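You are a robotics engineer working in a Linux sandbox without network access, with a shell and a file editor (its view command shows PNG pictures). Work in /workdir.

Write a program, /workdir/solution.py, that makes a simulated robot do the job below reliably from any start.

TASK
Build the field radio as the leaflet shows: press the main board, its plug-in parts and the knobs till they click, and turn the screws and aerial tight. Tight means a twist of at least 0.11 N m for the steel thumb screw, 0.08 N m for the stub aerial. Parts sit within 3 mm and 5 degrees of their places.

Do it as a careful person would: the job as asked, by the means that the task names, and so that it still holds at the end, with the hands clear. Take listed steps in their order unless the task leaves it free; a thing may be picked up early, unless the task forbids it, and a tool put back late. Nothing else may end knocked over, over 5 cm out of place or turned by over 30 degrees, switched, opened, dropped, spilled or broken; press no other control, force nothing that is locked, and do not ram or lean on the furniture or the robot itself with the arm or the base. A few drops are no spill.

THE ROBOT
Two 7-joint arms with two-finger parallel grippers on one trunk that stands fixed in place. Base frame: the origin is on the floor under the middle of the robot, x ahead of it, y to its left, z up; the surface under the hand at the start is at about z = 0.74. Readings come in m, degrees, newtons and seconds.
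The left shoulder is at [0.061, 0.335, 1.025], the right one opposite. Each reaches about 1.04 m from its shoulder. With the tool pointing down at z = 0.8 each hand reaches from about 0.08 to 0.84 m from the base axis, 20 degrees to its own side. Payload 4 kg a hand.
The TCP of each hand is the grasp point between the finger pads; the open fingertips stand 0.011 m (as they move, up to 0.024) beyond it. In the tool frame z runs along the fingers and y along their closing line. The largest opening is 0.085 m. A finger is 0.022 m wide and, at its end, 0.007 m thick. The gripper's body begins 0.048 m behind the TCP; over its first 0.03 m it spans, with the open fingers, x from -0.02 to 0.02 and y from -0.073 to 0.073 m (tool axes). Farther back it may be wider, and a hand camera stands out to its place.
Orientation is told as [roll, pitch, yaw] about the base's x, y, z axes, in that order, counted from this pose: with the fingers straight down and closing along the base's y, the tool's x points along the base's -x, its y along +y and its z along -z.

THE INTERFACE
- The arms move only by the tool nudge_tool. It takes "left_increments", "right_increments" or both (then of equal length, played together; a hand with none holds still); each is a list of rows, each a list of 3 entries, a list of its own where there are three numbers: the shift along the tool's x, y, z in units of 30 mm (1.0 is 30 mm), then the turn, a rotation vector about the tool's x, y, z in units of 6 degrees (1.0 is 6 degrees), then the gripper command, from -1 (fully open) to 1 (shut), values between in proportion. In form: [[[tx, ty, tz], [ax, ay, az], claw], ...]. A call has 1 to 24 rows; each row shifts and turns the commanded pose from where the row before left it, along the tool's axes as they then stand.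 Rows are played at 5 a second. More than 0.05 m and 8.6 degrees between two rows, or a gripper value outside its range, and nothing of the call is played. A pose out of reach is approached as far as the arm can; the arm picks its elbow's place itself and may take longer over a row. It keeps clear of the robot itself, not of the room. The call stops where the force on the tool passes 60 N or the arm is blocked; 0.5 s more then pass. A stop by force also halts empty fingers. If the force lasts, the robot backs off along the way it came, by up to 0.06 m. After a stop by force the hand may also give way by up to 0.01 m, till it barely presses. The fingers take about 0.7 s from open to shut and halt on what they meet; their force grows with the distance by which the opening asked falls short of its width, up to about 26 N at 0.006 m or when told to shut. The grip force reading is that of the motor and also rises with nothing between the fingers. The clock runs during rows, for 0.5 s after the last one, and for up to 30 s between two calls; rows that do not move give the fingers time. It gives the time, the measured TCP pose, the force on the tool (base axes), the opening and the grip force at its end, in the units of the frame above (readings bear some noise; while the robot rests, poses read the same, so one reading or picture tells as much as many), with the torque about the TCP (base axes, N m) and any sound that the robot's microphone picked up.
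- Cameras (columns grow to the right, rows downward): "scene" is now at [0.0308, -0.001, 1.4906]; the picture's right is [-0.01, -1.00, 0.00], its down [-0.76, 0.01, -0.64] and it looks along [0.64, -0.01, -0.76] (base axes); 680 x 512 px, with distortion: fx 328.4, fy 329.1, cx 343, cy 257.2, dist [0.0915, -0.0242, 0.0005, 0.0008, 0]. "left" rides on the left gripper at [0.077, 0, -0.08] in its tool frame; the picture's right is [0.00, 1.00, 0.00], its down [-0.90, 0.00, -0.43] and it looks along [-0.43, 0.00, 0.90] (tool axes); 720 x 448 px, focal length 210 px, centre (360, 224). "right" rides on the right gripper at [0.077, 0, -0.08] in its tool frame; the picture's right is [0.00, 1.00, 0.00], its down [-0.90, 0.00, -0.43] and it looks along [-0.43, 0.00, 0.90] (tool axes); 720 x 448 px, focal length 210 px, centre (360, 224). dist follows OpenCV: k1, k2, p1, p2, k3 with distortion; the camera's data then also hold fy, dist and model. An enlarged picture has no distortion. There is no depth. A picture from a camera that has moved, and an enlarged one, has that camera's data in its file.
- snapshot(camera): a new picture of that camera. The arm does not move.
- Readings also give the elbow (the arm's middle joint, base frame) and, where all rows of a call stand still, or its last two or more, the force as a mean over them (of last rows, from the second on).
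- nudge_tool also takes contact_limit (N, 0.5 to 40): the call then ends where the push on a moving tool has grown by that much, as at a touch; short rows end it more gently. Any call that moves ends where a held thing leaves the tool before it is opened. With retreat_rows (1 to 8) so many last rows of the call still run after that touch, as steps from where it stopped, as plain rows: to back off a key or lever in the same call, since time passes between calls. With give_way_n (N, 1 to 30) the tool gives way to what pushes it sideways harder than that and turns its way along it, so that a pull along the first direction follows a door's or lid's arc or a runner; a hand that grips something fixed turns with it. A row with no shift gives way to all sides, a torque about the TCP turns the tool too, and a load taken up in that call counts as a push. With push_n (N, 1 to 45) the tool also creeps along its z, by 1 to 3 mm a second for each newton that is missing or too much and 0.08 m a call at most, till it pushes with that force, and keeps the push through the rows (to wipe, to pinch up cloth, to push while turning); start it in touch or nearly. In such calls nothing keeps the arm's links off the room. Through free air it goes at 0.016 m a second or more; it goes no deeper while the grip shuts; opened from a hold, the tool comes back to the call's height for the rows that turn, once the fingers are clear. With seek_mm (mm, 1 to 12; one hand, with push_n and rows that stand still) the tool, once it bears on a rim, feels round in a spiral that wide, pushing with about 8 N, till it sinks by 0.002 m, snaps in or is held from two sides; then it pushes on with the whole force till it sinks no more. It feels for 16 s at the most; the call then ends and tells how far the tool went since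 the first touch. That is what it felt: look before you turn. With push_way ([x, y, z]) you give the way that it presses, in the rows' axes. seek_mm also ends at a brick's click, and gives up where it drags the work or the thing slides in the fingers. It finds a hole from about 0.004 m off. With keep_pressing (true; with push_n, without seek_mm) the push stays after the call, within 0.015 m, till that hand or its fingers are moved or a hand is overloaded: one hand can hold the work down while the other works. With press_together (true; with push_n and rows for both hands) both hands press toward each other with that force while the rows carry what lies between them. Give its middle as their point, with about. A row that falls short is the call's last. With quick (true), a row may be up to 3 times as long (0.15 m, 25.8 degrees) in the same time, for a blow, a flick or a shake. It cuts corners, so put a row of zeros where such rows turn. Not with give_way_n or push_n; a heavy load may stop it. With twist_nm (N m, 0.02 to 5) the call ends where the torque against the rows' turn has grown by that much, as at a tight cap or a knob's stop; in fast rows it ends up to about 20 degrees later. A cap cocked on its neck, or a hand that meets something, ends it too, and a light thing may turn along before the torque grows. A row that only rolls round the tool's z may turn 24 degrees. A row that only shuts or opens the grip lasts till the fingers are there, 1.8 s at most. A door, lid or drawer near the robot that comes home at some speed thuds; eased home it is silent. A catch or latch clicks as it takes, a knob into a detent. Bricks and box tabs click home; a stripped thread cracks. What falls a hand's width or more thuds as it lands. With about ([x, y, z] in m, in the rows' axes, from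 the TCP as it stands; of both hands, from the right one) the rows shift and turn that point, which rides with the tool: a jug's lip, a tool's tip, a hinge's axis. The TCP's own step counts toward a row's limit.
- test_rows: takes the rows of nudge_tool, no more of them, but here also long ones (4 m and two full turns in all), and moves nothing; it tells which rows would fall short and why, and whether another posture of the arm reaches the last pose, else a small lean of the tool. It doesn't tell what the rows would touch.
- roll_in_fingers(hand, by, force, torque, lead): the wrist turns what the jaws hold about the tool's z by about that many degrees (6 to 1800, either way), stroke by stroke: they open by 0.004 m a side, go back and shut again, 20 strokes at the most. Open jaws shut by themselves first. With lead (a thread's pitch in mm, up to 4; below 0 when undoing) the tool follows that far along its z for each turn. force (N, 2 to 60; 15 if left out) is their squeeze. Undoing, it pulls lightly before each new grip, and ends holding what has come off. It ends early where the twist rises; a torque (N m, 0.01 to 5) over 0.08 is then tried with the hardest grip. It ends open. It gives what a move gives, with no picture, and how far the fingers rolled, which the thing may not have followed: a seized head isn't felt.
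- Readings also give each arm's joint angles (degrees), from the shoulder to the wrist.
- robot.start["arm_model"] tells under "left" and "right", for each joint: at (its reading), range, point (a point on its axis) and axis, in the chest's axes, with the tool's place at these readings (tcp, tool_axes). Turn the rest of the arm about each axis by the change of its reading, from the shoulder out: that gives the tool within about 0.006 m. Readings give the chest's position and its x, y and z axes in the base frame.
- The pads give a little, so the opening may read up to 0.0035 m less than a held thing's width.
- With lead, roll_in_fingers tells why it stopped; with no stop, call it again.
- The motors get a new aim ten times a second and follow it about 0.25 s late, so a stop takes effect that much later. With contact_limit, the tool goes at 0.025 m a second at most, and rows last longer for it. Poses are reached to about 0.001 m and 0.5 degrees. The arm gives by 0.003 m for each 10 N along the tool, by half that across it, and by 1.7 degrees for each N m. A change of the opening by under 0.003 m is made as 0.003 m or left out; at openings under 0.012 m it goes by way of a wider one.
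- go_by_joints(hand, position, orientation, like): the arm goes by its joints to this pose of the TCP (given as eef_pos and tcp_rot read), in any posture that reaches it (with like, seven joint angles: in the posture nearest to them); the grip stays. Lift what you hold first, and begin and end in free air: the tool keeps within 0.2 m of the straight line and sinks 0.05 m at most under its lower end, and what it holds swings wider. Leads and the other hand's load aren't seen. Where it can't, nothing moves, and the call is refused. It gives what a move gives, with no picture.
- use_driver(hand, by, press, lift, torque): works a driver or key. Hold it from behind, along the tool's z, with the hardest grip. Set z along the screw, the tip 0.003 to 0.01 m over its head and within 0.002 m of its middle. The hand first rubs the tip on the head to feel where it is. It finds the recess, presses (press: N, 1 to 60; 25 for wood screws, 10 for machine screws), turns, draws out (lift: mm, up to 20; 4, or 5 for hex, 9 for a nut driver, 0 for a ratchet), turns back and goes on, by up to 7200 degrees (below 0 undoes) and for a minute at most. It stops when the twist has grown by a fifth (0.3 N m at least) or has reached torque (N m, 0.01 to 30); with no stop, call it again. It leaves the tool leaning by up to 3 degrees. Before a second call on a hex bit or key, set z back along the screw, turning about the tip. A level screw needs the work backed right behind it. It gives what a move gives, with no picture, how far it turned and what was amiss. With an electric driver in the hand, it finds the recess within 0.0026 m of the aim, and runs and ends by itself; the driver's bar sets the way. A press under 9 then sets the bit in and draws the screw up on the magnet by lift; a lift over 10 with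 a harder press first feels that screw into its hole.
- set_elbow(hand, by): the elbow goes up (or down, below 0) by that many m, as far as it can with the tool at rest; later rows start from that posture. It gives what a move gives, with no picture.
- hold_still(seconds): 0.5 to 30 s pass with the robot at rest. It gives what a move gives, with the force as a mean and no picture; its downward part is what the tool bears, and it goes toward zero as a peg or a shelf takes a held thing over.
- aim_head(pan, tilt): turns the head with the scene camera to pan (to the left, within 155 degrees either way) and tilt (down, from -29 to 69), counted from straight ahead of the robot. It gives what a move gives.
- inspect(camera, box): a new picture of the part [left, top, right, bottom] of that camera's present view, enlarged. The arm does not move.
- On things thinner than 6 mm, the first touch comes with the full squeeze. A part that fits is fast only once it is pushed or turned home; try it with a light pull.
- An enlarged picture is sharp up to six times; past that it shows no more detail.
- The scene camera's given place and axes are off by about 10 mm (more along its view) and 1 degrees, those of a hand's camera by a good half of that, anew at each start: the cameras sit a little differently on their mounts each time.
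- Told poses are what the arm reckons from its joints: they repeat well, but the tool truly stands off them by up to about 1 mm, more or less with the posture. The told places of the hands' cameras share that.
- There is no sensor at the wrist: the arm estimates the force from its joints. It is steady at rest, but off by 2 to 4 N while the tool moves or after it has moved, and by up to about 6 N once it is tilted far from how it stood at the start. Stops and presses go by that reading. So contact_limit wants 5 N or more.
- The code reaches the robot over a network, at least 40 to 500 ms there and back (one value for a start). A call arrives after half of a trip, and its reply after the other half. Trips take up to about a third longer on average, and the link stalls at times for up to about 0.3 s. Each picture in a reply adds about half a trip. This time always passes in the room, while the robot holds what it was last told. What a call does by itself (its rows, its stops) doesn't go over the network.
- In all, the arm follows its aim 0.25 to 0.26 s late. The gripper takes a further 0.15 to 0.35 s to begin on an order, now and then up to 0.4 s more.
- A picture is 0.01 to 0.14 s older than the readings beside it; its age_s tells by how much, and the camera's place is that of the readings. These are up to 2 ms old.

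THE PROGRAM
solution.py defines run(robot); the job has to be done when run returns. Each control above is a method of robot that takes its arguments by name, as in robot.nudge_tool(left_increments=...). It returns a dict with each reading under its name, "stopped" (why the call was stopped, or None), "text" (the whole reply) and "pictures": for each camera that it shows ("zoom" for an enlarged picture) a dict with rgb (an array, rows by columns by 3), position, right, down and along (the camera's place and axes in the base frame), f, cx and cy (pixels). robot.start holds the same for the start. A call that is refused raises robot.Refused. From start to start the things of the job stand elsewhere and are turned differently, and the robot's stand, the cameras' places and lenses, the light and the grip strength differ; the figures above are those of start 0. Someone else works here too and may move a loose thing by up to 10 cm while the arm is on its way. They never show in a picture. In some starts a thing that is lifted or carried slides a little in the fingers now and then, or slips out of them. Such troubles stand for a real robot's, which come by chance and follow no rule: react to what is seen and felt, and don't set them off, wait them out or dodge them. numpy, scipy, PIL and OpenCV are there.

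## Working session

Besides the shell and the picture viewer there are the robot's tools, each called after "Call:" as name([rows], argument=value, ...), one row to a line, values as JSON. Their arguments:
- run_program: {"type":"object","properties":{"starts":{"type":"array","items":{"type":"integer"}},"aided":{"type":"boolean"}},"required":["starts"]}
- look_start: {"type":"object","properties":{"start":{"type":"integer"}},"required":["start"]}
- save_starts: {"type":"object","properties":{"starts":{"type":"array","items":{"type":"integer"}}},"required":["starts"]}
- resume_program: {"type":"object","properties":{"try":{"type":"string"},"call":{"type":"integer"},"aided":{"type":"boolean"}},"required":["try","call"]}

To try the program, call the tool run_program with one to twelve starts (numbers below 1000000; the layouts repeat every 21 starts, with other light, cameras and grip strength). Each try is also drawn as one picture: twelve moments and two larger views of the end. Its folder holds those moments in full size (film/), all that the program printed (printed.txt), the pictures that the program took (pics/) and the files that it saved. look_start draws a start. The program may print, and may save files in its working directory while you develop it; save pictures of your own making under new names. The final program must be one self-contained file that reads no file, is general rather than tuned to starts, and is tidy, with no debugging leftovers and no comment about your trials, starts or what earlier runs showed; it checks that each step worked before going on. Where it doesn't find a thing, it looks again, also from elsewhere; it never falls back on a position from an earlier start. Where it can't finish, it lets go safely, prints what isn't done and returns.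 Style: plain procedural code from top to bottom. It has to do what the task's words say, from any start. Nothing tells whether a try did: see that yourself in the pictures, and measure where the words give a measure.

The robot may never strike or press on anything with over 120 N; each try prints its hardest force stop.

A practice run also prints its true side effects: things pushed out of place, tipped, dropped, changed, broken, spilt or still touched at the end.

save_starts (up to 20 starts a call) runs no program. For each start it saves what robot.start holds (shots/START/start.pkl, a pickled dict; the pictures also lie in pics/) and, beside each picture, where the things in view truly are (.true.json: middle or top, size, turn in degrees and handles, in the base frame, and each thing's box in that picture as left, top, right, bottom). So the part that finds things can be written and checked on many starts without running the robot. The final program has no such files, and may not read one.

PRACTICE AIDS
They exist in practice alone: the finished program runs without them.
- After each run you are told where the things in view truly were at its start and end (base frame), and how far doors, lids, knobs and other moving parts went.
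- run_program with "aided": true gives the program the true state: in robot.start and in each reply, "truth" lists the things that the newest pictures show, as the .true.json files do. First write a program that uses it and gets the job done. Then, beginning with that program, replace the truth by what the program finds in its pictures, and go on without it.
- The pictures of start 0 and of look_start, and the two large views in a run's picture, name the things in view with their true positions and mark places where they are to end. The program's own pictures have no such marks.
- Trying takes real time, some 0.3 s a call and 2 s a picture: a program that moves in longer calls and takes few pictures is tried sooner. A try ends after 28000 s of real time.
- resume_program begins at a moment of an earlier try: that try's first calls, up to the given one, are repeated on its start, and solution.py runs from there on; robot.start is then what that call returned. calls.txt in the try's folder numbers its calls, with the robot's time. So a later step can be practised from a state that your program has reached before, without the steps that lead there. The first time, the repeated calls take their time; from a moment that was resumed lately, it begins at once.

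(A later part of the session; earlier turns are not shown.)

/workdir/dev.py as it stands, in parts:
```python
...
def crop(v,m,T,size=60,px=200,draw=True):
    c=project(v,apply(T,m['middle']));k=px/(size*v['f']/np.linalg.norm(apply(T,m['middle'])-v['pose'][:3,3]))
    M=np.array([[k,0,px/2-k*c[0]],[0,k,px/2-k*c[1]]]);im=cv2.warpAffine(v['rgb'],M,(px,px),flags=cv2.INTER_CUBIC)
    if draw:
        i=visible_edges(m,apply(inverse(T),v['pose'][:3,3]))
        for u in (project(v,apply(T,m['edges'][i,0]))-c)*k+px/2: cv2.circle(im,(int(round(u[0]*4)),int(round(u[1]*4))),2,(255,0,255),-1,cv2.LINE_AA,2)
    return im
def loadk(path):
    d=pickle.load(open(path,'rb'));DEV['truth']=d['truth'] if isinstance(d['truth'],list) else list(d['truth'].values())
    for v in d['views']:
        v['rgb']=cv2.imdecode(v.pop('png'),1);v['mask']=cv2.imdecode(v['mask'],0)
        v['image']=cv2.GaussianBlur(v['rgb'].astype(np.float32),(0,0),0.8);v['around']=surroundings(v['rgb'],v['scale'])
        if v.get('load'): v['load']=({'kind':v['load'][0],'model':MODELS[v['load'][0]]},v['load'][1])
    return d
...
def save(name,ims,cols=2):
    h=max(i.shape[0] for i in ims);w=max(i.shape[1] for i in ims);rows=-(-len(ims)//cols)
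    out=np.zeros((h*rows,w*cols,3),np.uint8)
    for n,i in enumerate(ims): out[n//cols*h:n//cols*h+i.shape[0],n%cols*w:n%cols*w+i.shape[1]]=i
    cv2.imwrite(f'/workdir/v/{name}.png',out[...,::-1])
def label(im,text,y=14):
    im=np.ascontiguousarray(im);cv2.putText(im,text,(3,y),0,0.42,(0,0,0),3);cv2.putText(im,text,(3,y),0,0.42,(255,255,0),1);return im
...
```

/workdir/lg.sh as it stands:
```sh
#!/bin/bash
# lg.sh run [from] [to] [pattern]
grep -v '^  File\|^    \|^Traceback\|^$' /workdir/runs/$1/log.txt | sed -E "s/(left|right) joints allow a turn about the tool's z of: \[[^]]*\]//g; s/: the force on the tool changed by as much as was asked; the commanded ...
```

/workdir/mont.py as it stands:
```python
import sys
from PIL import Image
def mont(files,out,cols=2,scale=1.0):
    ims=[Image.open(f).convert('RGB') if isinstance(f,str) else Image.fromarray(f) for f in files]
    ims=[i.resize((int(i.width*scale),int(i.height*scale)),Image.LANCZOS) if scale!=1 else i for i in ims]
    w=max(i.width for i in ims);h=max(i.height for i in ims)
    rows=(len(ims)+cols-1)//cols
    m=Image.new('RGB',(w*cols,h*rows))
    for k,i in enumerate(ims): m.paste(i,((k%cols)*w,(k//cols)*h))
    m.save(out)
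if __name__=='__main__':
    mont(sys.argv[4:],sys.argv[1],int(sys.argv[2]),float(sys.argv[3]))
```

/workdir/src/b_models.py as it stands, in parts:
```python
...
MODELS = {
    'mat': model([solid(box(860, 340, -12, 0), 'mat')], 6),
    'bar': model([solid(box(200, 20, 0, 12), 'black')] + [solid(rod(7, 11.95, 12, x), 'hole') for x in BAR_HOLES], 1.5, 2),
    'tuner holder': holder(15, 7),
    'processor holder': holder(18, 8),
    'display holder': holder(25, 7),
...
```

```bash
cd /workdir; W=250 ./lg.sh 019_start32 255 321 | grep -v "\] ==" | head -60
```

```text
[259 609s w1523] pick crystal right short 0.1 width 21 21.1 lean 60.0 spare 14 off [ 0.2 0.4 -0.6 -0. 0.2 0.2]
[261 610s w1529] held crystal [0. 0. 0.] 0.77 0.77 [ 0.1 0. 0.1 -0.1 0. 0.1] <err [ 0.7 -0.9 -0.4] tilt 90/90>
[261 610s w1541] route crystal 7.1 [(right, [0, 0, 0], 30), (right, [659, 30, 752], 30), (left, [659, 30, 752], 0), (left, [716, 228, 765], 0)]
[265 626s w1567] held crystal [0. 0. 0.] 0.75 0.75 [-0. -0. 0. -0. 0. 0.] <err [ 1.5 -1. -0.5] yaw 1 tilt 0/0>
[267 629s w1573] set down, short -0.3
[269 632s w1580] route crystal 0.8 [(left, [659, 31, 752], 0), (left, [716, 228, 765], 0)]
[276 641s w1601] close crystal 1.27 moved [-1.1 1. 0.5] <err [ 0.4 -0.1 0.1] yaw 0 tilt 0/0>
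[276 641s w1602] route crystal 0.8 [(left, [658, 32, 752], 0), (left, [716, 228, 765], 0)]
[280 650s w1612] pick crystal left short 0.2 width 21 20.9 lean 0.0 spare 14 off [-0.1 0. -0.2 0.1 0.1 -0. ]
[282 652s w1616] held crystal [0. 0. 0.] 0.75 0.75 [-0.2 0. -0.2 -0. 0. 0. ] <err [-0.3 -0.2 -0.1] yaw 0 tilt 0/0>
[282 652s w1616] route crystal 0.0 [(left, [0, 0, 0], 0), (left, [716, 228, 765], 0)]
[285 655s w1623] held crystal [ 0. 0. -12.] 0.76 0.81 [ -0.8 0. -0.1 0. -12. -0. ] <err [ 0.7 1.9 -0.1] yaw 0 tilt 12/1>
[286 655s w1627] radio 0.77 [ 0.4 0.3 0.8 0.3 0. -0.2] at [706.3 221. 752.7]
[288 659s w1634] held crystal [ 0. 0. -6.] 0.8 0.91 [-0.4 0. -0.1 -0. -6. 0. ] <err [ 0.9 2.1 -0.4] yaw -0 tilt 6/12>
[289 659s w1638] radio 0.77 [ 0.2 0.1 0.3 0.1 -0.6 0.1] at [706.5 221.1 752.2]
[290 664s w1645] FEED crystal short 5.5 rim 7 lean 18.0 off [-0.1 0. ]
[291 672s w1679] {push_n: 10, seek_mm: 3} left [713.3 235.8 800.4] F [1.9 0. 2.2] w 20.9 | the left tool went since the first touch: [-0.00, 0.00, -0.00] stopped in row 8 (left hand): it sank and bears again, or is held from two sides; the commanded 
[291 672s w1679] SOUGHT short 3.9 off [-2.8 1.6]
[292 675s w1686] {push_n: 20} left [713.3 236.1 800. ] F [-3.5 1.7 21.7] w 20.9 | 
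[293 677s w1695] {push_n: 28} left [713.4 235.9 799.4] F [-3.6 2.2 28.5] w 21.1 | 
[293 677s w1695] PRESSED crystal False short 2.9
[298 684s w1715] radio 0.68 [-2. -1.1 0.2 -0.4 0.2 0.2] at [704.6 220. 752.1]
[301 693s w1733] {push_n: 34} left [716.6 233.6 807.9] F [-2.5 6.7 33.6] w 0.0 | 
[302 696s w1740] {push_n: 42} left [716.8 234. 807.8] F [-5.8 7.1 43. ] w 0.0 | 
[302 696s w1740] FELT crystal False 2.7 <err [ 0.6 -2.8 -3.1] yaw 0 tilt 0/45>
[303 697s w1745] TROUBLE the crystal is not in its place
[319 708s w1766] located crystal 44 [920. 364. 760.] 60 False
[319 708s w1782] route crystal ROUGH [(inf, None), (np.float64(inf), np.int64(23))] [(left, [643, -85, 758], 37)]
[319 708s w1782] TROUBLE there is no way to bring the crystal to its place
[319 708s w1793] route crystal ROUGH [(inf, None), (np.float64(inf), np.int64(23))] [(left, [643, -85, 758], 37)]
[319 708s w1793] TROUBLE there is no way to bring the crystal to its place
[319 708s w1803] route crystal ROUGH [(inf, None), (np.float64(inf), np.int64(23))] [(left, [643, -85, 758], 37)]
[319 708s w1803] TROUBLE there is no way to bring the crystal to its place
[319 708s w1811] route crystal ROUGH [(inf, None), (np.float64(inf), np.int64(23))] [(left, [643, -85, 758], 37)]
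[319 708s w1811] TROUBLE there is no way to bring the crystal to its place
[319 708s w1820] route crystal ROUGH [(inf, None), (np.float64(inf), np.int64(23))] [(left, [643, -85, 758], 37)]
[319 708s w1820] TROUBLE there is no way to bring the crystal to its place
[319 708s w1831] route crystal ROUGH [(inf, None), (np.float64(inf), np.int64(23))] [(left, [643, -85, 758], 37)]
[319 708s w1831] TROUBLE there is no way to bring the crystal to its place
[319 708s w1839] route crystal ROUGH [(inf, None), (np.float64(inf), np.int64(23))] [(left, [643, -85, 758], 37)]
[319 708s w1839] TROUBLE there is no way to bring the crystal to its place
[319 708s w1848] route crystal ROUGH [(inf, None), (np.float64(inf), np.int64(23))] [(left, [643, -85, 758], 37)]
[319 708s w1848] TROUBLE there is no way to bring the crystal to its place
[319 708s w1857] route crystal ROUGH [(inf, None), (np.float64(inf), np.int64(23))] [(left, [643, -85, 758], 37)]
[319 708s w1857] TROUBLE there is no way to bring the crystal to its place
[319 708s w1867] route crystal ROUGH [(inf, None), (np.float64(inf), np.int64(23))] [(left, [643, -85, 758], 37)]
[319 708s w1867] TROUBLE there is no way to bring the crystal to its place
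[319 708s w1877] route crystal ROUGH [(inf, None), (np.float64(inf), np.int64(23))] [(left, [643, -85, 758], 37)]
[319 708s w1877] TROUBLE there is no way to bring the crystal to its place
[319 708s w1891] route crystal ROUGH [(inf, None), (np.float64(inf), np.int64(23))] [(left, [643, -85, 758], 37)]
[319 708s w1891] TROUBLE there is no way to bring the crystal to its place
[319 708s w1905] route crystal ROUGH [(inf, None), (np.float64(inf), np.int64(23))] [(left, [643, -85, 758], 37)]
[319 708s w1905] TROUBLE there is no way to bring the crystal to its place
[319 708s w1916] route crystal ROUGH [(inf, None), (np.float64(inf), np.int64(23))] [(left, [643, -85, 758], 37)]
[319 708s w1916] TROUBLE there is no way to bring the crystal to its place
[319 708s w1924] route crystal ROUGH [(inf, None), (np.float64(inf), np.int64(23))] [(left, [643, -85, 758], 37)]
[319 708s w1924] TROUBLE there is no way to bring the crystal to its place
[319 708s w1940] route crystal ROUGH [(inf, None), (np.float64(inf), np.int64(23))] [(left, [643, -85, 758], 37)]
[319 708s w1940] TROUBLE there is no way to bring the crystal to its place
[319 708s w1953] route crystal ROUGH [(inf, None), (np.float64(inf), np.int64(23))] [(left, [643, -85, 758], 37)]
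```

```bash
cd /workdir; W=270 ./lg.sh 019_start29 0 9999 | grep -B14 -A22 "60 N\|passed" | grep -v "\] ==" | head -70
```

```text
[782 1570s w3369] bar 0.66 [ 0.4 -0.6 0.9 -0. 0.1 0.2] at [ 564.8 -205.7 751. ]
[783 1572s w3374] FEED screw short 10.0 rim 9 lean 40.0 off [-0.6 0.1]
[784 1579s w3411] {push_n: 10, seek_mm: 3} right [ 576.5 -311.6 787.2] F [1.3 0.9 2.1] w 19.6 | the right tool went since the first touch: [0.00, -0.00, -0.00] stopped in row 8 (right hand): it sank and bears again, or is held from two sides; the commanded pose is now t
[784 1579s w3411] SOUGHT short 0.9 off [ 1.8 -0.6]
[786 1582s w3416] route screw 4.7 [(right, [567, -296, 755], 9), (right, [756, -30, 781], 10)]
[791 1586s w3428] close screw 1.4 moved [-1.1 1.4 -1.4] <err [-0.8 1.5 -0.6] tilt 0/0>
[791 1586s w3428] route screw 4.7 [(right, [566, -295, 754], 10), (right, [756, -30, 781], 10)]
[795 1595s w3438] pick screw right short 0.0 width 20 19.6 lean 10.0 spare 14 off [ 0.2 -0. 0.3 -0.1 -0.3 -0.2]
[797 1597s w3442] held screw [0. 0. 0.] 0.95 0.95 [-0.1 -0. -0. 0. -0.1 0. ] <err [-0.9 0.9 -1.5] tilt 0/0>
[797 1597s w3442] route screw 2.1 [(right, [0, 0, 0], 10), (right, [756, -30, 781], 10)]
[800 1600s w3449] held screw [5.5 0. 0. ] 0.09 0.87 [-0.6 -0.1 5.7 -0.1 -0.1 -0. ] <err [-1.8 1.2 -1. ] tilt 0/2>
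[801 1600s w3454] radio 0.5 [-10.6 -4.4 -28.3 0.3 -1.1 0.7] at [695.1 66.1 721.8]
[803 1606s w3469] {} right [743.2 -34.8 814.9] F [-0.3 0. 0.1] w 19.6 | stops so far: 1, the hardest at 60 N stopped in row 1 (right hand): the force on the tool passed its limit at 60 N (the readings are from after the stop); the commanded pose is now the measured one
[804 1606s w3472] held screw [0. 0. 0.] 0.28 0.28 [ 0. -0. 0. -0. -0. -0.] <err [ -1.3 1.7 -21. ] tilt 2/2>
[805 1606s w3483] radio 0.54 [ 6.3 3.7 -0.7 -0.3 0.1 -0.3] at [701.3 69.8 749.4]
[806 1613s w3519] FEED screw short -1.7 rim 8.7 lean 10.0 off [ 0.3 -0.1]
[807 1615s w3529] {push_n: 5} right [750. -30.5 814.5] F [-1.5 -0.1 4.4] w 19.6 | stops so far: 1, the hardest at 60 N
[807 1615s w3529] PRESSED screw short -9.7
[808 1624s w3590] roll_in_fingers {hand: right, by: 100, torque: 0.16, lead: 1.0} right [748.3 -42.6 814. ] F [-0.5 -1.2 3.6] w 29.2 | stops so far: 1, the hardest at 60 N fingers rolled: 100.0 strokes: 2
[808 1624s w3590] ROLLED screw axis off [ -0.7 -12.2 -4.8] lean 9.6
[811 1627s w3612] radio 0.57 [ 0.3 1. 0.6 -0.1 0. -0.4] at [701.7 70.8 750.7]
[811 1627s w3612] sits screw [ 0.08 0.02 0.01 -0.01] [ 0. 0. 0. -0. -0. 0.] <err [-21.4 83.9 33.4] tilt 0/64>
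[811 1627s w3613] route knob 0.6 [(right, [681, -266, 753], 10), (right, [664, 29, 792], 10)]
[817 1638s w3632] close knob 1.36 moved [ 0.7 0.4 -0.7] <err [-1.2 0.9 -0.6] tilt 0/0>
[817 1638s w3633] route knob 0.6 [(right, [682, -266, 752], 10), (right, [664, 29, 792], 10)]
[822 1649s w3652] pick knob right short 0.3 width 22.3 21.6 lean 10.0 spare 14 off [ 0.3 0.8 -0.6 -0.1 0. 0.2]
[824 1650s w3658] held knob [0. 0. 0.] 0.79 0.79 [-0. 0. 0. 0.1 0. -0. ] <err [-1.5 1.3 0. ] tilt 0/0>
[824 1650s w3658] route knob 0.1 [(right, [0, 0, 0], 10), (right, [664, 29, 792], 10)]
[827 1653s w3668] held knob [0. 0. 0.] 0.84 0.84 [-0. 0. 0. 0. 0. -0.] <err [-1.8 0.6 -0.8] tilt 0/0>
[828 1653s w3673] radio 0.6 [ 1.1 -1.4 -0.6 0.1 0.4 0.2] at [702.8 69.5 749.5]
[830 1657s w3682] held knob [0. 0. 0.] 0.85 0.85 [-0. -0. -0. -0. 0.1 0. ] <err [-1.7 0.6 -0.8] tilt 0/0>
[831 1657s w3687] radio 0.61 [ 0.1 -0.1 -0.7 -0.2 0.1 0. ] at [702.8 69.4 749.4]
[832 1662s w3698] FEED knob short 9.7 rim 9.5 lean 10.0 off [ 0.1 -0.2]
[833 1665s w3713] {push_n: 10, seek_mm: 3} right [663.5 30.5 817.8] F [-1. 0.3 -1.2] w 21.6 | the right tool went since the first touch: [0.00, 0.00, -0.00] stops so far: 1, the hardest at 60 N stopped in row 8 (right hand): it sank and bears again, or is held from two 
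[833 1665s w3713] SOUGHT short 2.4 off [0.1 0.3]
[834 1667s w3728] {push_n: 20} right [663.4 30.4 816.7] F [-4.7 -1.4 20.5] w 21.6 | heard: snap stops so far: 1, the hardest at 60 N
[834 1667s w3728] PRESSED knob True short 1.3
[837 1671s w3747] radio 0.63 [ 0.2 -0.6 -0.5 -0.1 0.4 -0.3] at [703.1 68.7 749.6]
[837 1671s w3748] sits knob [0.87 0.31 0.12 0.13] [-0.2 -0. 0.5 -0.5 -0.5 -0. ] <err [-1.6 -0.1 -2. ] tilt 0/0>
[837 1671s w3750] route knob 0.4 [(left, [610, -100, 751], 1), (left, [666, 127, 791], 0)]
[844 1685s w3772] close knob 1.31 moved [1.6 0.4 0.8] <err [ 0.3 0.9 -0.7] tilt 0/0>
[844 1685s w3773] route knob 0.2 [(left, [611, -99, 752], 0), (left, [666, 127, 791], 0)]
[848 1694s w3783] pick knob left short -0.8 width 22.3 22.0 lean 0.0 spare 14 off [ 0.1 -0. 0.6 0. -0.1 0.3]
[850 1695s w3787] held knob [0. 0. 0.] 0.8 0.8 [-0.1 -0.1 -0. -0.1 -0.1 0. ] <err [ 0.4 0.7 -0.6] tilt 0/0>
[850 1695s w3787] route knob 0.0 [(left, [0, 0, 0], 0), (left, [665, 77, 791], 0)]
[853 1698s w3795] held knob [0. 0. 0.] 0.8 0.8 [-0. -0. 0. -0.1 -0.1 0. ] <err [ 0.3 0.5 -0.6] tilt 1/1>
[854 1698s w3798] radio 0.62 [ 1.3 1.7 1.1 0.3 -0. 0.1] at [704.4 70.4 751.2]
[856 1701s w3804] held knob [0. 0. 0.] 0.77 0.77 [ 0. 0. 0. -0.1 -0.1 0. ] <err [-0.5 0.4 -0.8] tilt 0/1>
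[857 1701s w3809] radio 0.63 [-0.1 -0.1 1.1 0.3 0.1 -0. ] at [704.3 70.3 751.2]
[858 1707s w3820] FEED knob short 1.3 rim 9.5 lean 1.0 off [0.5 0.2]
[859 1709s w3832] {push_n: 20} left [666.6 77.9 816.3] F [-7. 1.1 22.1] w 22.0 | heard: snap stops so far: 1, the hardest at 60 N
[859 1709s w3832] PRESSED knob True short -0.0
[862 1712s w3844] radio 0.67 [ 0. -0.1 1.1 0.3 0. -0.1] at [704.3 70.2 751.2]
[862 1712s w3844] sits knob [0.85 0.27 0.12 0.03] [ 0.1 -0. 0.2 0.2 0.6 0. ] <err [-0.7 1. -0.7] tilt 0/0>
[862 1712s w3845] route knob 0.1 [(left, [524, -109, 753], 2), (left, [666, 128, 793], 0)]
[867 1718s w3856] close knob 1.25 moved [ 2.3 1.7 -1. ] <err [ 0.5 0.9 -0.7] tilt 0/0>
[867 1718s w3856] route knob 0.2 [(left, [527, -107, 752], 0), (left, [666, 128, 793], 0)]
[871 1727s w3868] pick knob left short 0.2 width 22.3 21.6 lean 0.0 spare 14 off [ 0.6 0.1 -0.4 0.1 -0.3 0. ]
[873 1728s w3874] held knob [0. 0. 0.] 0.82 0.82 [ 0. -0. 0. -0.1 -0.1 0. ] <err [0.1 0.9 0.2] tilt 0/0>
[873 1728s w3874] route knob 0.0 [(left, [0, 0, 0], 0), (left, [666, 128, 793], 0)]
[876 1731s w3881] held knob [0. 0. 0.] 0.81 0.81 [-0. -0. 0. -0. -0.1 0. ] <err [-0.2 0.6 -0.1] tilt 0/0>
[877 1731s w3884] radio 0.65 [ 0.5 -0.1 1.9 0.2 -0.2 -0.1] at [704.8 70.1 752. ]
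[879 1734s w3890] held knob [0. 0. 0.] 0.8 0.8 [ 0. 0. 0. -0. -0.1 0. ] <err [-0.4 0.4 0.1] tilt 1/1>
[880 1734s w3894] radio 0.67 [ 0.1 -0.2 2. -0.1 -0.3 0.2] at [704.9 69.9 752.1]
[881 1739s w3902] FEED knob short 7.6 rim 9.5 lean 0.0 off [-0.1 0.1]
[882 1742s w3911] {push_n: 20} left [666.6 128.3 816.8] F [-4.6 1.4 20.4] w 21.6 | heard: snap stops so far: 1, the hardest at 60 N
[882 1742s w3911] PRESSED knob True short -1.1
[885 1745s w3922] radio 0.72 [-0.3 0.1 1.3 0.3 -0.1 -0.2] at [704.6 70. 751.4]
[885 1745s w3922] sits knob [0.84 0.24 0.14 0.07] [-0. -0.1 0.1 -0. 0.7 0. ] <err [-0.1 0.9 -0.3] tilt 0/0>
[885 1745s w3922] route aerial 2.5 [(right, [678, -310, 753], 5), (right, [712, -12, 793], 5)]
```

```bash
cd /workdir; for r in runs/01[459]_*; do grep -H " held " $r/log.txt | grep -v "held [a-z]* \[0\. 0\. 0\.\]" | sed -E "s/runs\/0([0-9]+)_start([0-9]+)\/log.txt:\[([0-9]+) [0-9]+s w[0-9]+\] held/\1:\2:\3/; s/  +/ /g"; done | cut -c1-150 > oheld.txt; wc -l oheld.txt; grep -c " held " runs/01[459]_*/log.txt | awk -F: '{s+=$2} END{print s}'; grep -E "\[ ?[0-9.]+ +[-0-9.]+ +-?(6|12|18)\. ?\]" oheld.txt
```

```text
290 oheld.txt
850
15:21:232 crystal [3. 0. 6.] 0.5 0.7 [-0.7 -0. 2.3 -0.1 6. 0.1] <err [-0.8 1. -2.5] tilt 96/90>
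15:21:257 crystal [0. 0. 6.] 0.6 0.85 [ 0.1 -0. 0.2 0. 6. -0. ] <err [ 0.2 0.4 -0.1] tilt 96/90>
15:21:278 crystal [ 0. 0. -6.] 0.57 0.72 [ 0. 0. -0.3 -0.1 -6.1 0.1] <err [-0.3 -0.1 -0.1] yaw -0 tilt 6/0>
15:21:284 crystal [ 0. 0. -6.] 0.75 0.91 [ 0.1 -0. -0.4 -0.1 -6. 0.1] <err [-0.3 0.6 0.3] yaw -0 tilt 6/6>
15:21:403 battery [ 0. 0. -6.] 0.82 0.84 [ 0.1 0. 0.1 -0. -6. -0.1] <err [-0.3 0. 0.6] yaw 0 tilt 6/0>
15:25:397 crystal [ 0. 0. -12.] 0.73 0.82 [ 0. 0. -0.9 -0.2 -12. 0.3] <err [ 0.2 0.5 -0.4] yaw -1 tilt 12/2>
15:39:280 crystal [0. 0. 6.] 0.39 0.63 [-0.1 -0. 0.3 -0. 6. 0. ] <err [-0.7 1.1 -0.9] yaw 0 tilt 6/1>
19:23:136 processor [0. 0. 6.] 0.65 0.74 [ 0.6 0. -1.2 0. 6.1 -0.1] <err [-0.4 -0.4 0.5] yaw 1 tilt 6/4>
19:23:295 crystal [0. 0. 6.] 0.69 0.88 [ 0.4 -0. 0.3 0.1 6.1 -0.1] <err [ 0.2 -0.3 -1.3] tilt 96/90>
19:29:216 display [0. 0. 6.] 0.6 0.74 [ 0.8 -0.1 -0.1 0.2 5.7 -0.3] <err [ 0.2 0.5 -0.9] yaw -1 tilt 6/4>
19:29:271 crystal [ 0. 0. -6.] 0.71 0.8 [ 0.2 0.2 -0.2 0.2 -6. -0.2] <err [-0.7 1.2 -2. ] tilt 96/91>
19:29:345 crystal [ 0. 0. -6.] 0.69 0.81 [-0.1 -0.1 -0.5 0.2 -6. -0.2] <err [ 0. 1.5 -1.2] yaw -1 tilt 6/1>
19:31:483 crystal [0. 0. 6.] 0.73 0.91 [ 0.1 0.1 0.4 -0. 5.9 0. ] <err [-1. 0.2 -0.8] tilt 84/90>
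19:31:525 crystal [ 0. 0. -6.] 0.66 0.9 [-0.6 0. -0.2 0.1 -6. -0.2] <err [-0.8 0.1 -1.2] yaw -1 tilt 6/2>
19:31:950 knob [ 0. 0. -6.] 0.69 0.71 [-0.1 0. -0.3 0. -6. 0. ] <err [-0.4 -1.2 1.2] tilt 6/0>
19:32:240 crystal [0. 0. 6.] 0.66 0.85 [-0.2 -0.1 -0. -0. 6. 0.1] <err [ 0.6 -0.7 -0.6] tilt 84/90>
19:32:285 crystal [ 0. 0. -12.] 0.76 0.81 [ -0.8 0. -0.1 0. -12. -0. ] <err [ 0.7 1.9 -0.1] yaw 0 tilt 12/1>
19:32:288 crystal [ 0. 0. -6.] 0.8 0.91 [-0.4 0. -0.1 -0. -6. 0. ] <err [ 0.9 2.1 -0.4] yaw -0 tilt 6/12>
19:33:272 display [0. 0. 6.] 0.67 0.7 [ 0.7 -0. 0.1 0.1 5.8 -0.2] <err [-0.2 -0.2 -1. ] yaw 0 tilt 5/2>
19:33:363 crystal [0. 0. 6.] 0.62 0.81 [-0.1 -0. 0.4 0.2 6. -0.2] <err [ 1.2 -1.4 -1.6] tilt 84/89>
19:33:380 crystal [0. 0. 6.] 0.69 0.83 [ 0.3 -0.1 0.4 0.1 6. -0.2] <err [-0.1 -0.8 -0.7] tilt 96/90>
19:33:401 crystal [0. 0. 6.] 0.54 0.61 [-0. -0. 0.3 0. 6. -0.1] <err [-0.4 -0.1 -1. ] yaw -1 tilt 6/0>
19:33:475 battery [ 0. 0. -6.] 0.74 0.85 [ 0.1 -0. -0.1 0.1 -6. -0.2] <err [-0.2 -1.4 0.2] yaw 0 tilt 6/0>
```

```bash
cd /workdir; cat t56.py; grep -c crystal oheld.txt; awk '{print $2}' oheld.txt | sort | uniq -c | tr '\n' ' '; grep crystal oheld.txt | grep -vE "\[ ?[0-9.]+ +[-0-9.]+ +-?(6|12|18)\. ?\]" | head -30
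```

```text
from dev import *
import sys,time
E=[];t0=time.time()
for run in sys.argv[1].split(','):
  last=None
  for f in sorted(glob.glob(f'runs/{run}/k/*_held_{sys.argv[2] if len(sys.argv)>2 else ""}*')):
    n=int(os.path.basename(f)[:4])
    ck=max(c for c in glob.glob(f'runs/{run}/ck/*') if int(os.path.basename(c)[:4])<=n)
    job=restore(ck); d=loadk(f); kind=d['kind']; m=MODELS[kind]; v=d['views'][0]
    v['screens']=[(job['radio'], inverse(v['tool']) @ case_of(job)['pose'])]
    prior=last[1] if last is not None and np.allclose(last[0],d['before']) else d['before']
    T=fit_held(v,m,prior); last=d['T'],T
    out=[]
    if not versus(kind,T): continue
    for P in (d['T'],T):
        s=versus(kind,v['tool']@P); e=np.array([float(x) for x in re.search(r'\[(.*?)\]',s)[1].split()]); a,b=map(float,re.search(r'tilt (\S+)/(\S+)>',s).groups())
        out.append((e,abs(a-b),s))
    E.append([(np.linalg.norm(o[0][:2]),abs(o[0][2]),o[1]) for o in out])
    if max(np.linalg.norm(o[0]) for o in out)>1.8 or max(o[1] for o in out)>2.5 or np.any(DEV['held'][0]) or len(sys.argv)>3: print(run[4:],n,kind,*DEV['held'],'OLD',out[0][2][5:-1],'NEW',out[1][2][5:-1])
E=np.array(E);print(np.median(E,0),np.percentile(E,85,0),time.time()-t0,len(E))
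45
      1 1076s       1 1240s       1 1256s       1 1352s       1 1353s       1 136s       1 1410s       1 1436s       1 148s       1 1494s       1 1502s       1 1579s       1 1665s       1 1720s       1 1804s       1 1822s       1 1825s       1 1846s       1 1897s       1 191s       1 192s       1 199s       1 210s       1 2169s       1 2188s       1 2216s       1 2245s       1 229s       1 233s       1 2482s       1 252s       1 2562s       1 269s       1 287s       1 289s       1 299s       1 324s       1 335s       1 336s       1 343s       1 345s       1 346s       1 363s       1 401s       1 419s       1 425s       1 437s       1 446s       1 461s       1 469s       1 493s       1 498s       1 530s       1 543s       1 552s       1 560s       1 563s       1 672s       1 682s       1 685s       1 850s       1 867s       1 871s       1 904s       1 935s      18 aerial      11 battery      17 board      12 buzzer      45 crystal      17 display      24 knob      22 lid      10 processor      29 screw      10 shield      10 tuner 14:13:204 crystal [0.45 0.63 0.27 0.23 0.6 ] [ -3.3 0. -0.1 0.1 -24. -0.1] <err [ 2. -1.3 0.2] tilt 112/90>
14:13:206 crystal [0.55 0.65 0.52 0.85 0.84] [-1.1 -0. 2.3 0.2 8.3 -0.3] <err [ 4.4 -2.1 -1.9] tilt 82/68>
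14:13:218 crystal [ 1. -0.03 0.47 0.54 0.49] [-0.1 0. -0.5 -0.1 -1.1 0.2] <err [-0.5 -0.2 -0.2] tilt 90/90>
14:13:223 crystal [1. 0.43 0.41 0.46 0.29] [ 0. 0. -0. -0. -0.8 0. ] <err [-0.7 0.2 0.4] yaw 0 tilt 1/0>
14:13:248 crystal [0.55 0.46 0.52 0.42 0.37] [ 0. 0. 0. -0.1 0. 0.1] <err [ 0.7 -0.8 1.8] yaw -0 tilt 52/0>
14:13:251 crystal [0.5 0.82 0.55 0.56 0.86] [ 3.8 -0. 5. -0.1 16.3 0.1] <err [-0.7 3.7 -2.6] tilt 16/52>
14:13:254 crystal [0.59 0.4 0.6 0.17 0.1 ] [ 0.5 0. -7.3 0.1 16.9 -0.1] <err [0. 1.9 3.7] yaw -0 tilt 17/36>
14:13:260 crystal [0.71 0.55 0.54 0.47 0.16] [-0. -0. -0. 0. 0.5 -0. ] <err [ 1.9 -0.5 2.7] yaw 0 tilt 1/19>
14:13:275 crystal [0.9 0.64 0.72 0.48 0.6 ] [-0. 0. 0.3 -0. -0.8 0.1] <err [-1.1 -0.2 -0.6] tilt 95/90>
14:13:278 crystal [0.86 0.73 0.5 0.47 0.55] [-0.1 0. 0.1 -0. 0.1 -0. ] <err [-0.7 -0.1 -0.4] tilt 90/85>
14:13:294 crystal [0.76 0.48 0.37 0.8 0.36] [ -4. -0. 2.5 0.2 -15.7 -0.4] <err [ 3.9 -3.1 0.5] tilt 100/90>
14:13:298 crystal [0.86 0.43 0.56 0.52 0.42] [ 0.2 -0. 0.6 -0.3 -0.4 0.5] <err [ 0.3 -0.9 -5.1] yaw 3 tilt 0/10>
14:13:313 crystal [0.38 0.79 0.88 0.54 0.61] [-0.3 -0. -1. 0.1 -2.7 -0.1] <err [-0.5 0.1 0.1] yaw 1 tilt 4/0>
14:13:316 crystal [0.8 0.37 0.51 0.56 0.8 ] [-0.1 0. 0. -0. 0.6 0.1] <err [ 0.2 -0.4 0.7] yaw -0 tilt 1/4>
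14:13:319 crystal [0.95 0.43 0.37 0.58 0.43] [ 0. 0. 0.1 0.1 -0.3 -0.1] <err [ 0.3 -0.5 0.1] yaw -0 tilt 0/4>
14:5:280 crystal [0.86 0.18 0.42 0.57 0.76] [-0.2 0. -0.5 -0.1 0.6 0.1] <err [ 0.7 -0.2 -0.3] tilt 56/56>
14:5:283 crystal [0.86 0.77 0.38 0.74 0.78] [-0. 0. -0. -0. 0.3 0. ] <err [ 0.1 0.5 -0.3] yaw 1 tilt 0/5>
14:5:296 crystal [0.4 0.5 0.25 0.88 0.85] [-0.5 0. -1. -0. -4.3 0. ] <err [-0.5 -0.2 1.3] yaw 0 tilt 4/0>
14:5:299 crystal [0.98 0.52 0.8 0.83 0.86] [-0.1 -0. 0.2 -0. 0.5 0.1] <err [0. 0.1 0.4] yaw 0 tilt 1/4>
14:5:302 crystal [0.96 0.34 0.36 0.3 0.3 ] [-0.1 0. 0.1 -0. 0.1 0. ] <err [-0.4 0.9 -0.2] yaw 0 tilt 0/3>
15:21:281 crystal [ 0. -1.2 0. ] 0.77 0.82 [-0.5 -0. -0.4 0.1 -0. -0.1] <err [0. 0.9 0.5] yaw -0 tilt 0/6>
15:25:334 crystal [ 0. -1.2 0. ] 0.58 0.81 [-0.7 -0.1 -0.5 -0.1 0. 0. ] <err [-0.4 -1.8 -1.2] tilt 90/90>
15:25:394 crystal [ 0. -1.2 0. ] 0.24 0.68 [-0.8 0. -0.6 -0.1 -0. 0.1] <err [-0.1 0.1 -0.5] yaw 0 tilt 0/2>
19:28:247 crystal [0. 1.2 0. ] 0.77 0.87 [ 0.9 0. 0.7 -0. 0. 0. ] <err [-0. -0.1 1.5] tilt 90/90>
19:29:291 crystal [0. 1.2 0. ] 0.66 0.89 [ 0.7 -0. 0.6 -0.3 -0. 0.3] <err [ 0.5 0.5 -1.8] tilt 90/89>
19:29:309 crystal [ 0. -1.2 0. ] 0.69 0.85 [-0.7 -0.1 -0.6 0.1 -0. -0.1] <err [-1.4 0.2 -1.6] yaw -0 tilt 0/1>
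19:29:342 crystal [ 0. -1.2 0. ] 0.03 0.57 [-0.9 0. -0.8 0.2 -0. -0.2] <err [-0.2 0. -1.8] yaw -1 tilt 0/2>
19:33:359 crystal [ 0. -1.2 0. ] 0.64 0.68 [-0.8 0. -0.6 0.1 -0. -0.1] <err [-0.3 0. -0.9] tilt 90/89>
```

```bash
cd /workdir; cat > t64.py <<'E'
from dev import *
ims=[]
for run,n in [('019_start32',282),('019_start32',285),('015_start25',394),('015_start25',397),('019_start31',525),('019_start33',401),('019_start29',342),('019_start29',345)]:
    f=glob.glob(f'runs/{run}/k/{n:04d}_held_*')[0];d=loadk(f);v=d['views'][0];m=MODELS[d['kind']]
    ims.append(label(crop(v,m,d['before'],36,300,False),f'{run[4:]}:{n}'))
    ims.append(crop(v,m,d['before'],36,300))
save('a',ims,4)
E
python t64.py
```

```text
(no output)
```

View /workdir/v/a.png

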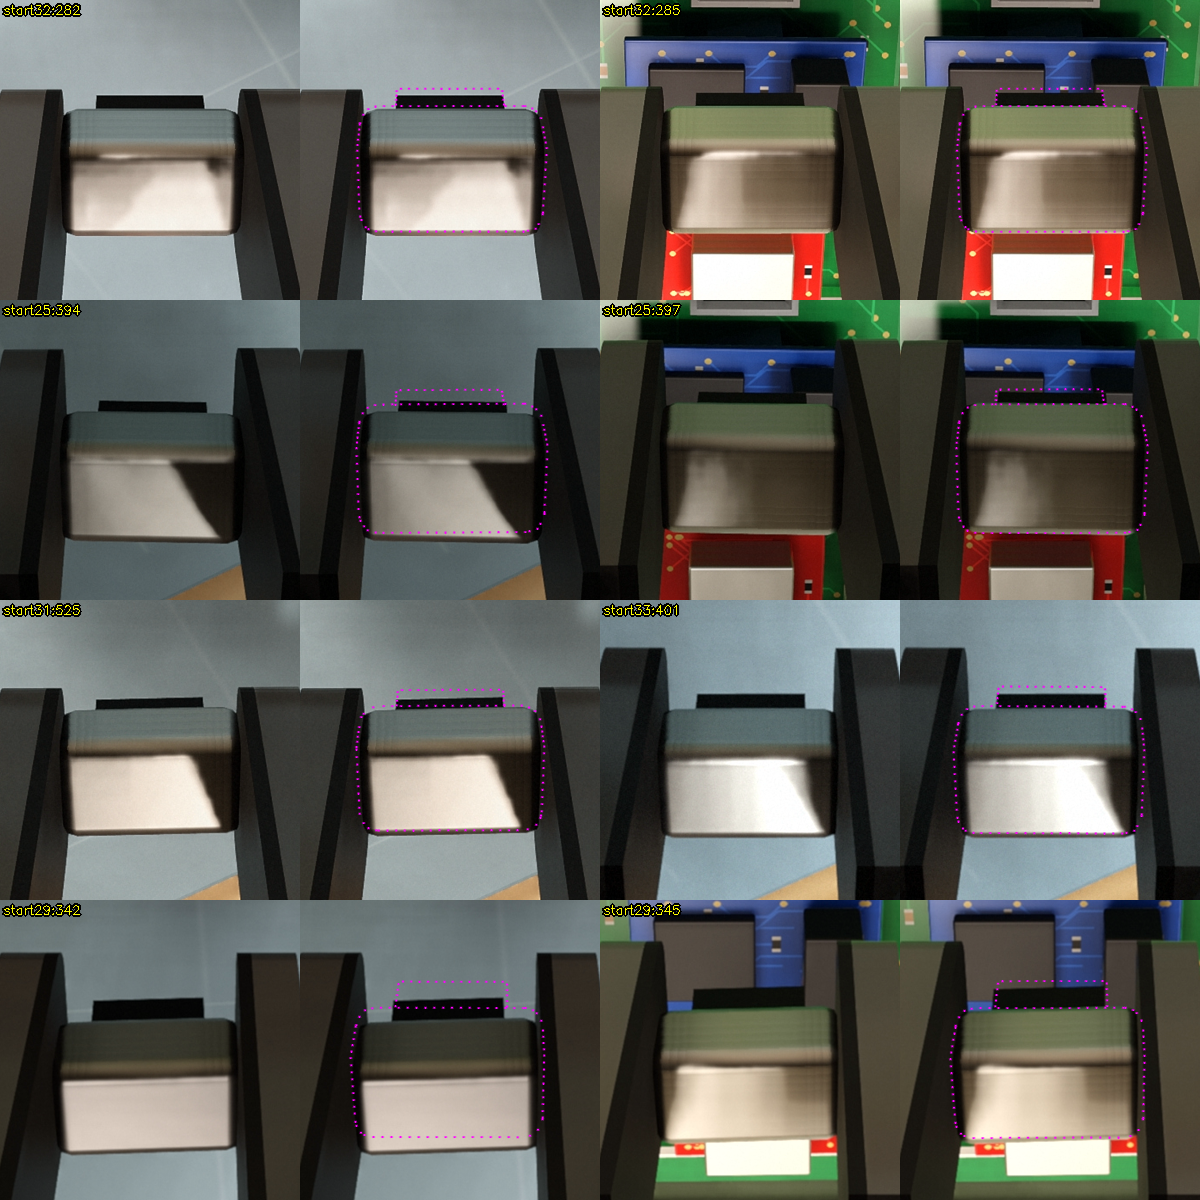

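```bash
cd /workdir; cat > t65.py <<'E'
from dev import *
ims=[]
fs=[f for f in sorted(glob.glob('runs/019*/k/*_close_crystal*'))]
for f in fs:
    d=loadk(f);m=MODELS['crystal']
    if abs(d['T'][2,2])>0.3 or d['score']<1.25: continue
    for v in d['views'][:1]:
        ims.append(label(crop(v,m,d['T'],32,300,False),f[9:23]))
        ims.append(crop(v,m,d['T'],32,300))
save('a',ims[:12],4)
obs=[]
for f in fs+sorted(glob.glob('runs/015*/k/*_close_crystal*')):
    d=loadk(f)
    if d['score']>1.2: obs+=[(v,d['T']) for v in d['views']]
print(len(obs))
E
python t65.py
```

```text
56
```

View /workdir/v/a.png

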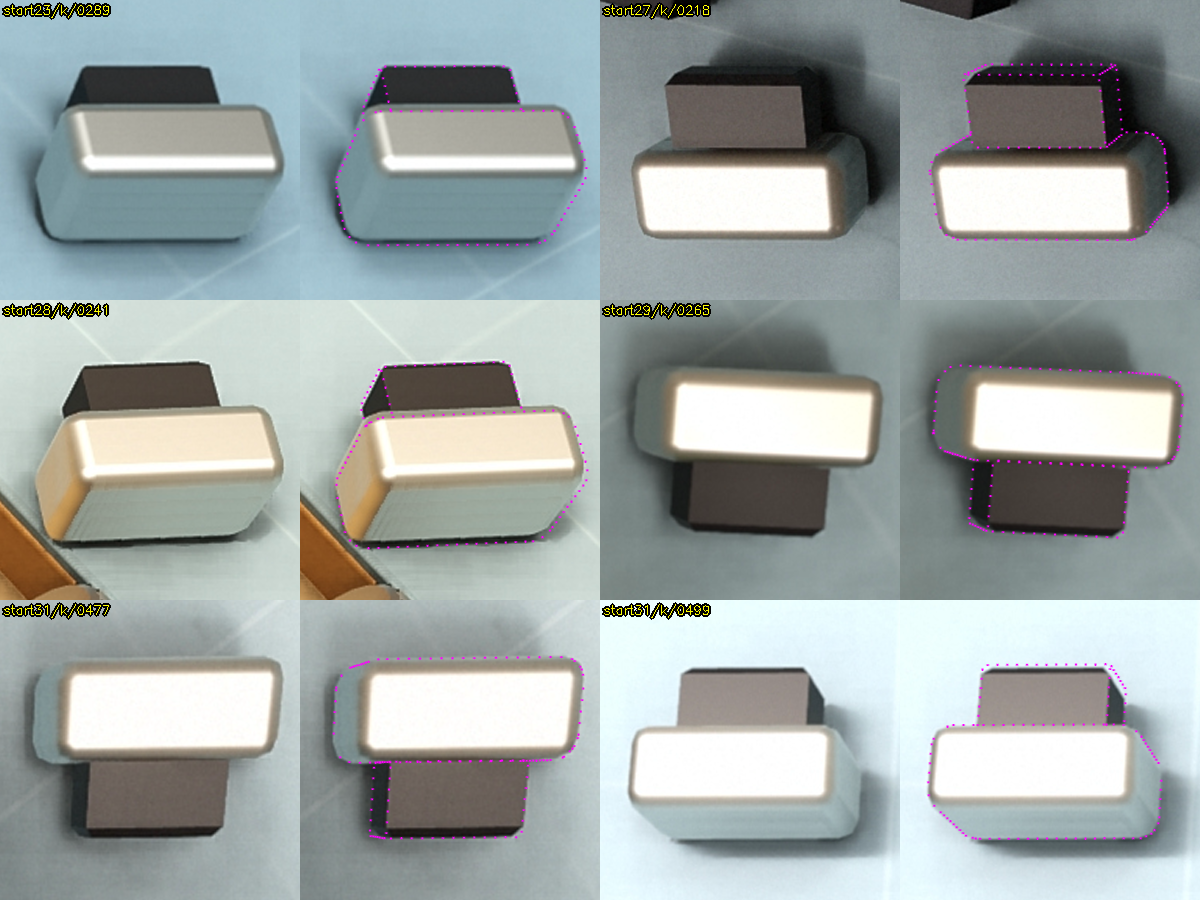

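```bash
cd /workdir && ls && wc -l src/*.py && cat build.py && cat ed.py
```

```text
Ds.pkl
base.py
best2.pkl
build.py
cal.pkl
colours.pkl
dev.py
devhooks.py
e1.py
e2.py
e3.py
e4.py
e5.py
e6.py
e7.py
ed.py
exp_base.py
fits.pkl
geo.py
joints.pkl
lg.sh
loc.pkl
mont.py
o1.txt
o2.txt
o21.txt
o25.txt
o3.txt
o39.txt
o62a.txt
o62b.txt
oheld.txt
p1.py
p2.py
p3.py
p4.py
pics
rd.py
ref.pkl
runs
sh.py
sheet.py
shots
sight.pkl
sight2.pkl
solution.py
src
src_bak1
src_bak2
src_bak3
src_bak4
src_bak5
src_bak6
start0
t1.py
t10.py
t11.py
t12.py
t13.py
t14.py
t15.py
t16.py
t17.out
t17.py
t18.py
t19.py
t2.py
t20.py
t21.py
t22.py
t23.py
t24.py
t25.py
t26.py
t27.py
t28.py
t29.py
t3.py
t30.py
t31.py
t32.py
t33.py
t34.py
t35.py
t36.py
t37.py
t38.py
t39.py
t4.py
t40.py
t41.py
t42.py
t43.py
t44.py
t45.py
t5.py
t50.py
t51.py
t52.py
t53.py
t54.py
t55.py
t56.py
t57.py
t58.py
t59.py
t6.py
t60.py
t61.py
t62.py
t63.py
t64.py
t65.py
t7.py
t8.py
t9.py
tex.pkl
tools_truth.py
v
   240 src/a_geometry.py
   139 src/b_models.py
   111 src/c_fit.py
   286 src/d_search.py
    98 src/d_world.py
   335 src/e_robot.py
   326 src/f_scene.py
   268 src/g_plan.py
   622 src/h_job.py
  2425 total
import glob,sys,re
src=''.join(open(f).read() for f in sorted(glob.glob('/workdir/src/[a-z]_*.py')))
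if len(sys.argv)>1 and sys.argv[1]=='final':
    src=''.join(l for l in src.splitlines(True) if not l.rstrip().endswith('#dev'))
else:
    src+=open('/workdir/devhooks.py').read()+''.join('\n\n'+open(f).read() for f in sys.argv[1:])
open('/workdir/solution.py','w').write(src)
compile(src,'solution.py','exec')
class F:
    def __init__(s,name): s.p='/workdir/src/'+name+'.py'; s.t=open(s.p).read()
    def __enter__(s): return s
    def __exit__(s,*e):
        if e[0] is None: open(s.p,'w').write(s.t)
    def rep(s,a,b):
        assert s.t.count(a)==1,(s.t.count(a),a)
        s.t=s.t.replace(a,b)
    def cut(s,a,b,new):
        """replace from the start of a up to the start of b (None: the end)"""
        assert s.t.count(a)==1,(s.t.count(a),a)
        i=s.t.index(a);j=len(s.t) if b is None else s.t.index(b,i+1)
        s.t=s.t[:i]+new+s.t[j:]
    def fn(s,name,new):
        """replace a whole top-level function"""
        import re
        m=re.search(r'^def '+name+r'\(.*?(?=\n\n\n|\Z)',s.t,re.S|re.M);assert m,name
        tail='\n' if m.end()==len(s.t) else ''
        s.t=s.t[:m.start()]+new.strip('\n')+tail+s.t[m.end():] if new else s.t[:m.start()]+s.t[m.end():].lstrip('\n')
```

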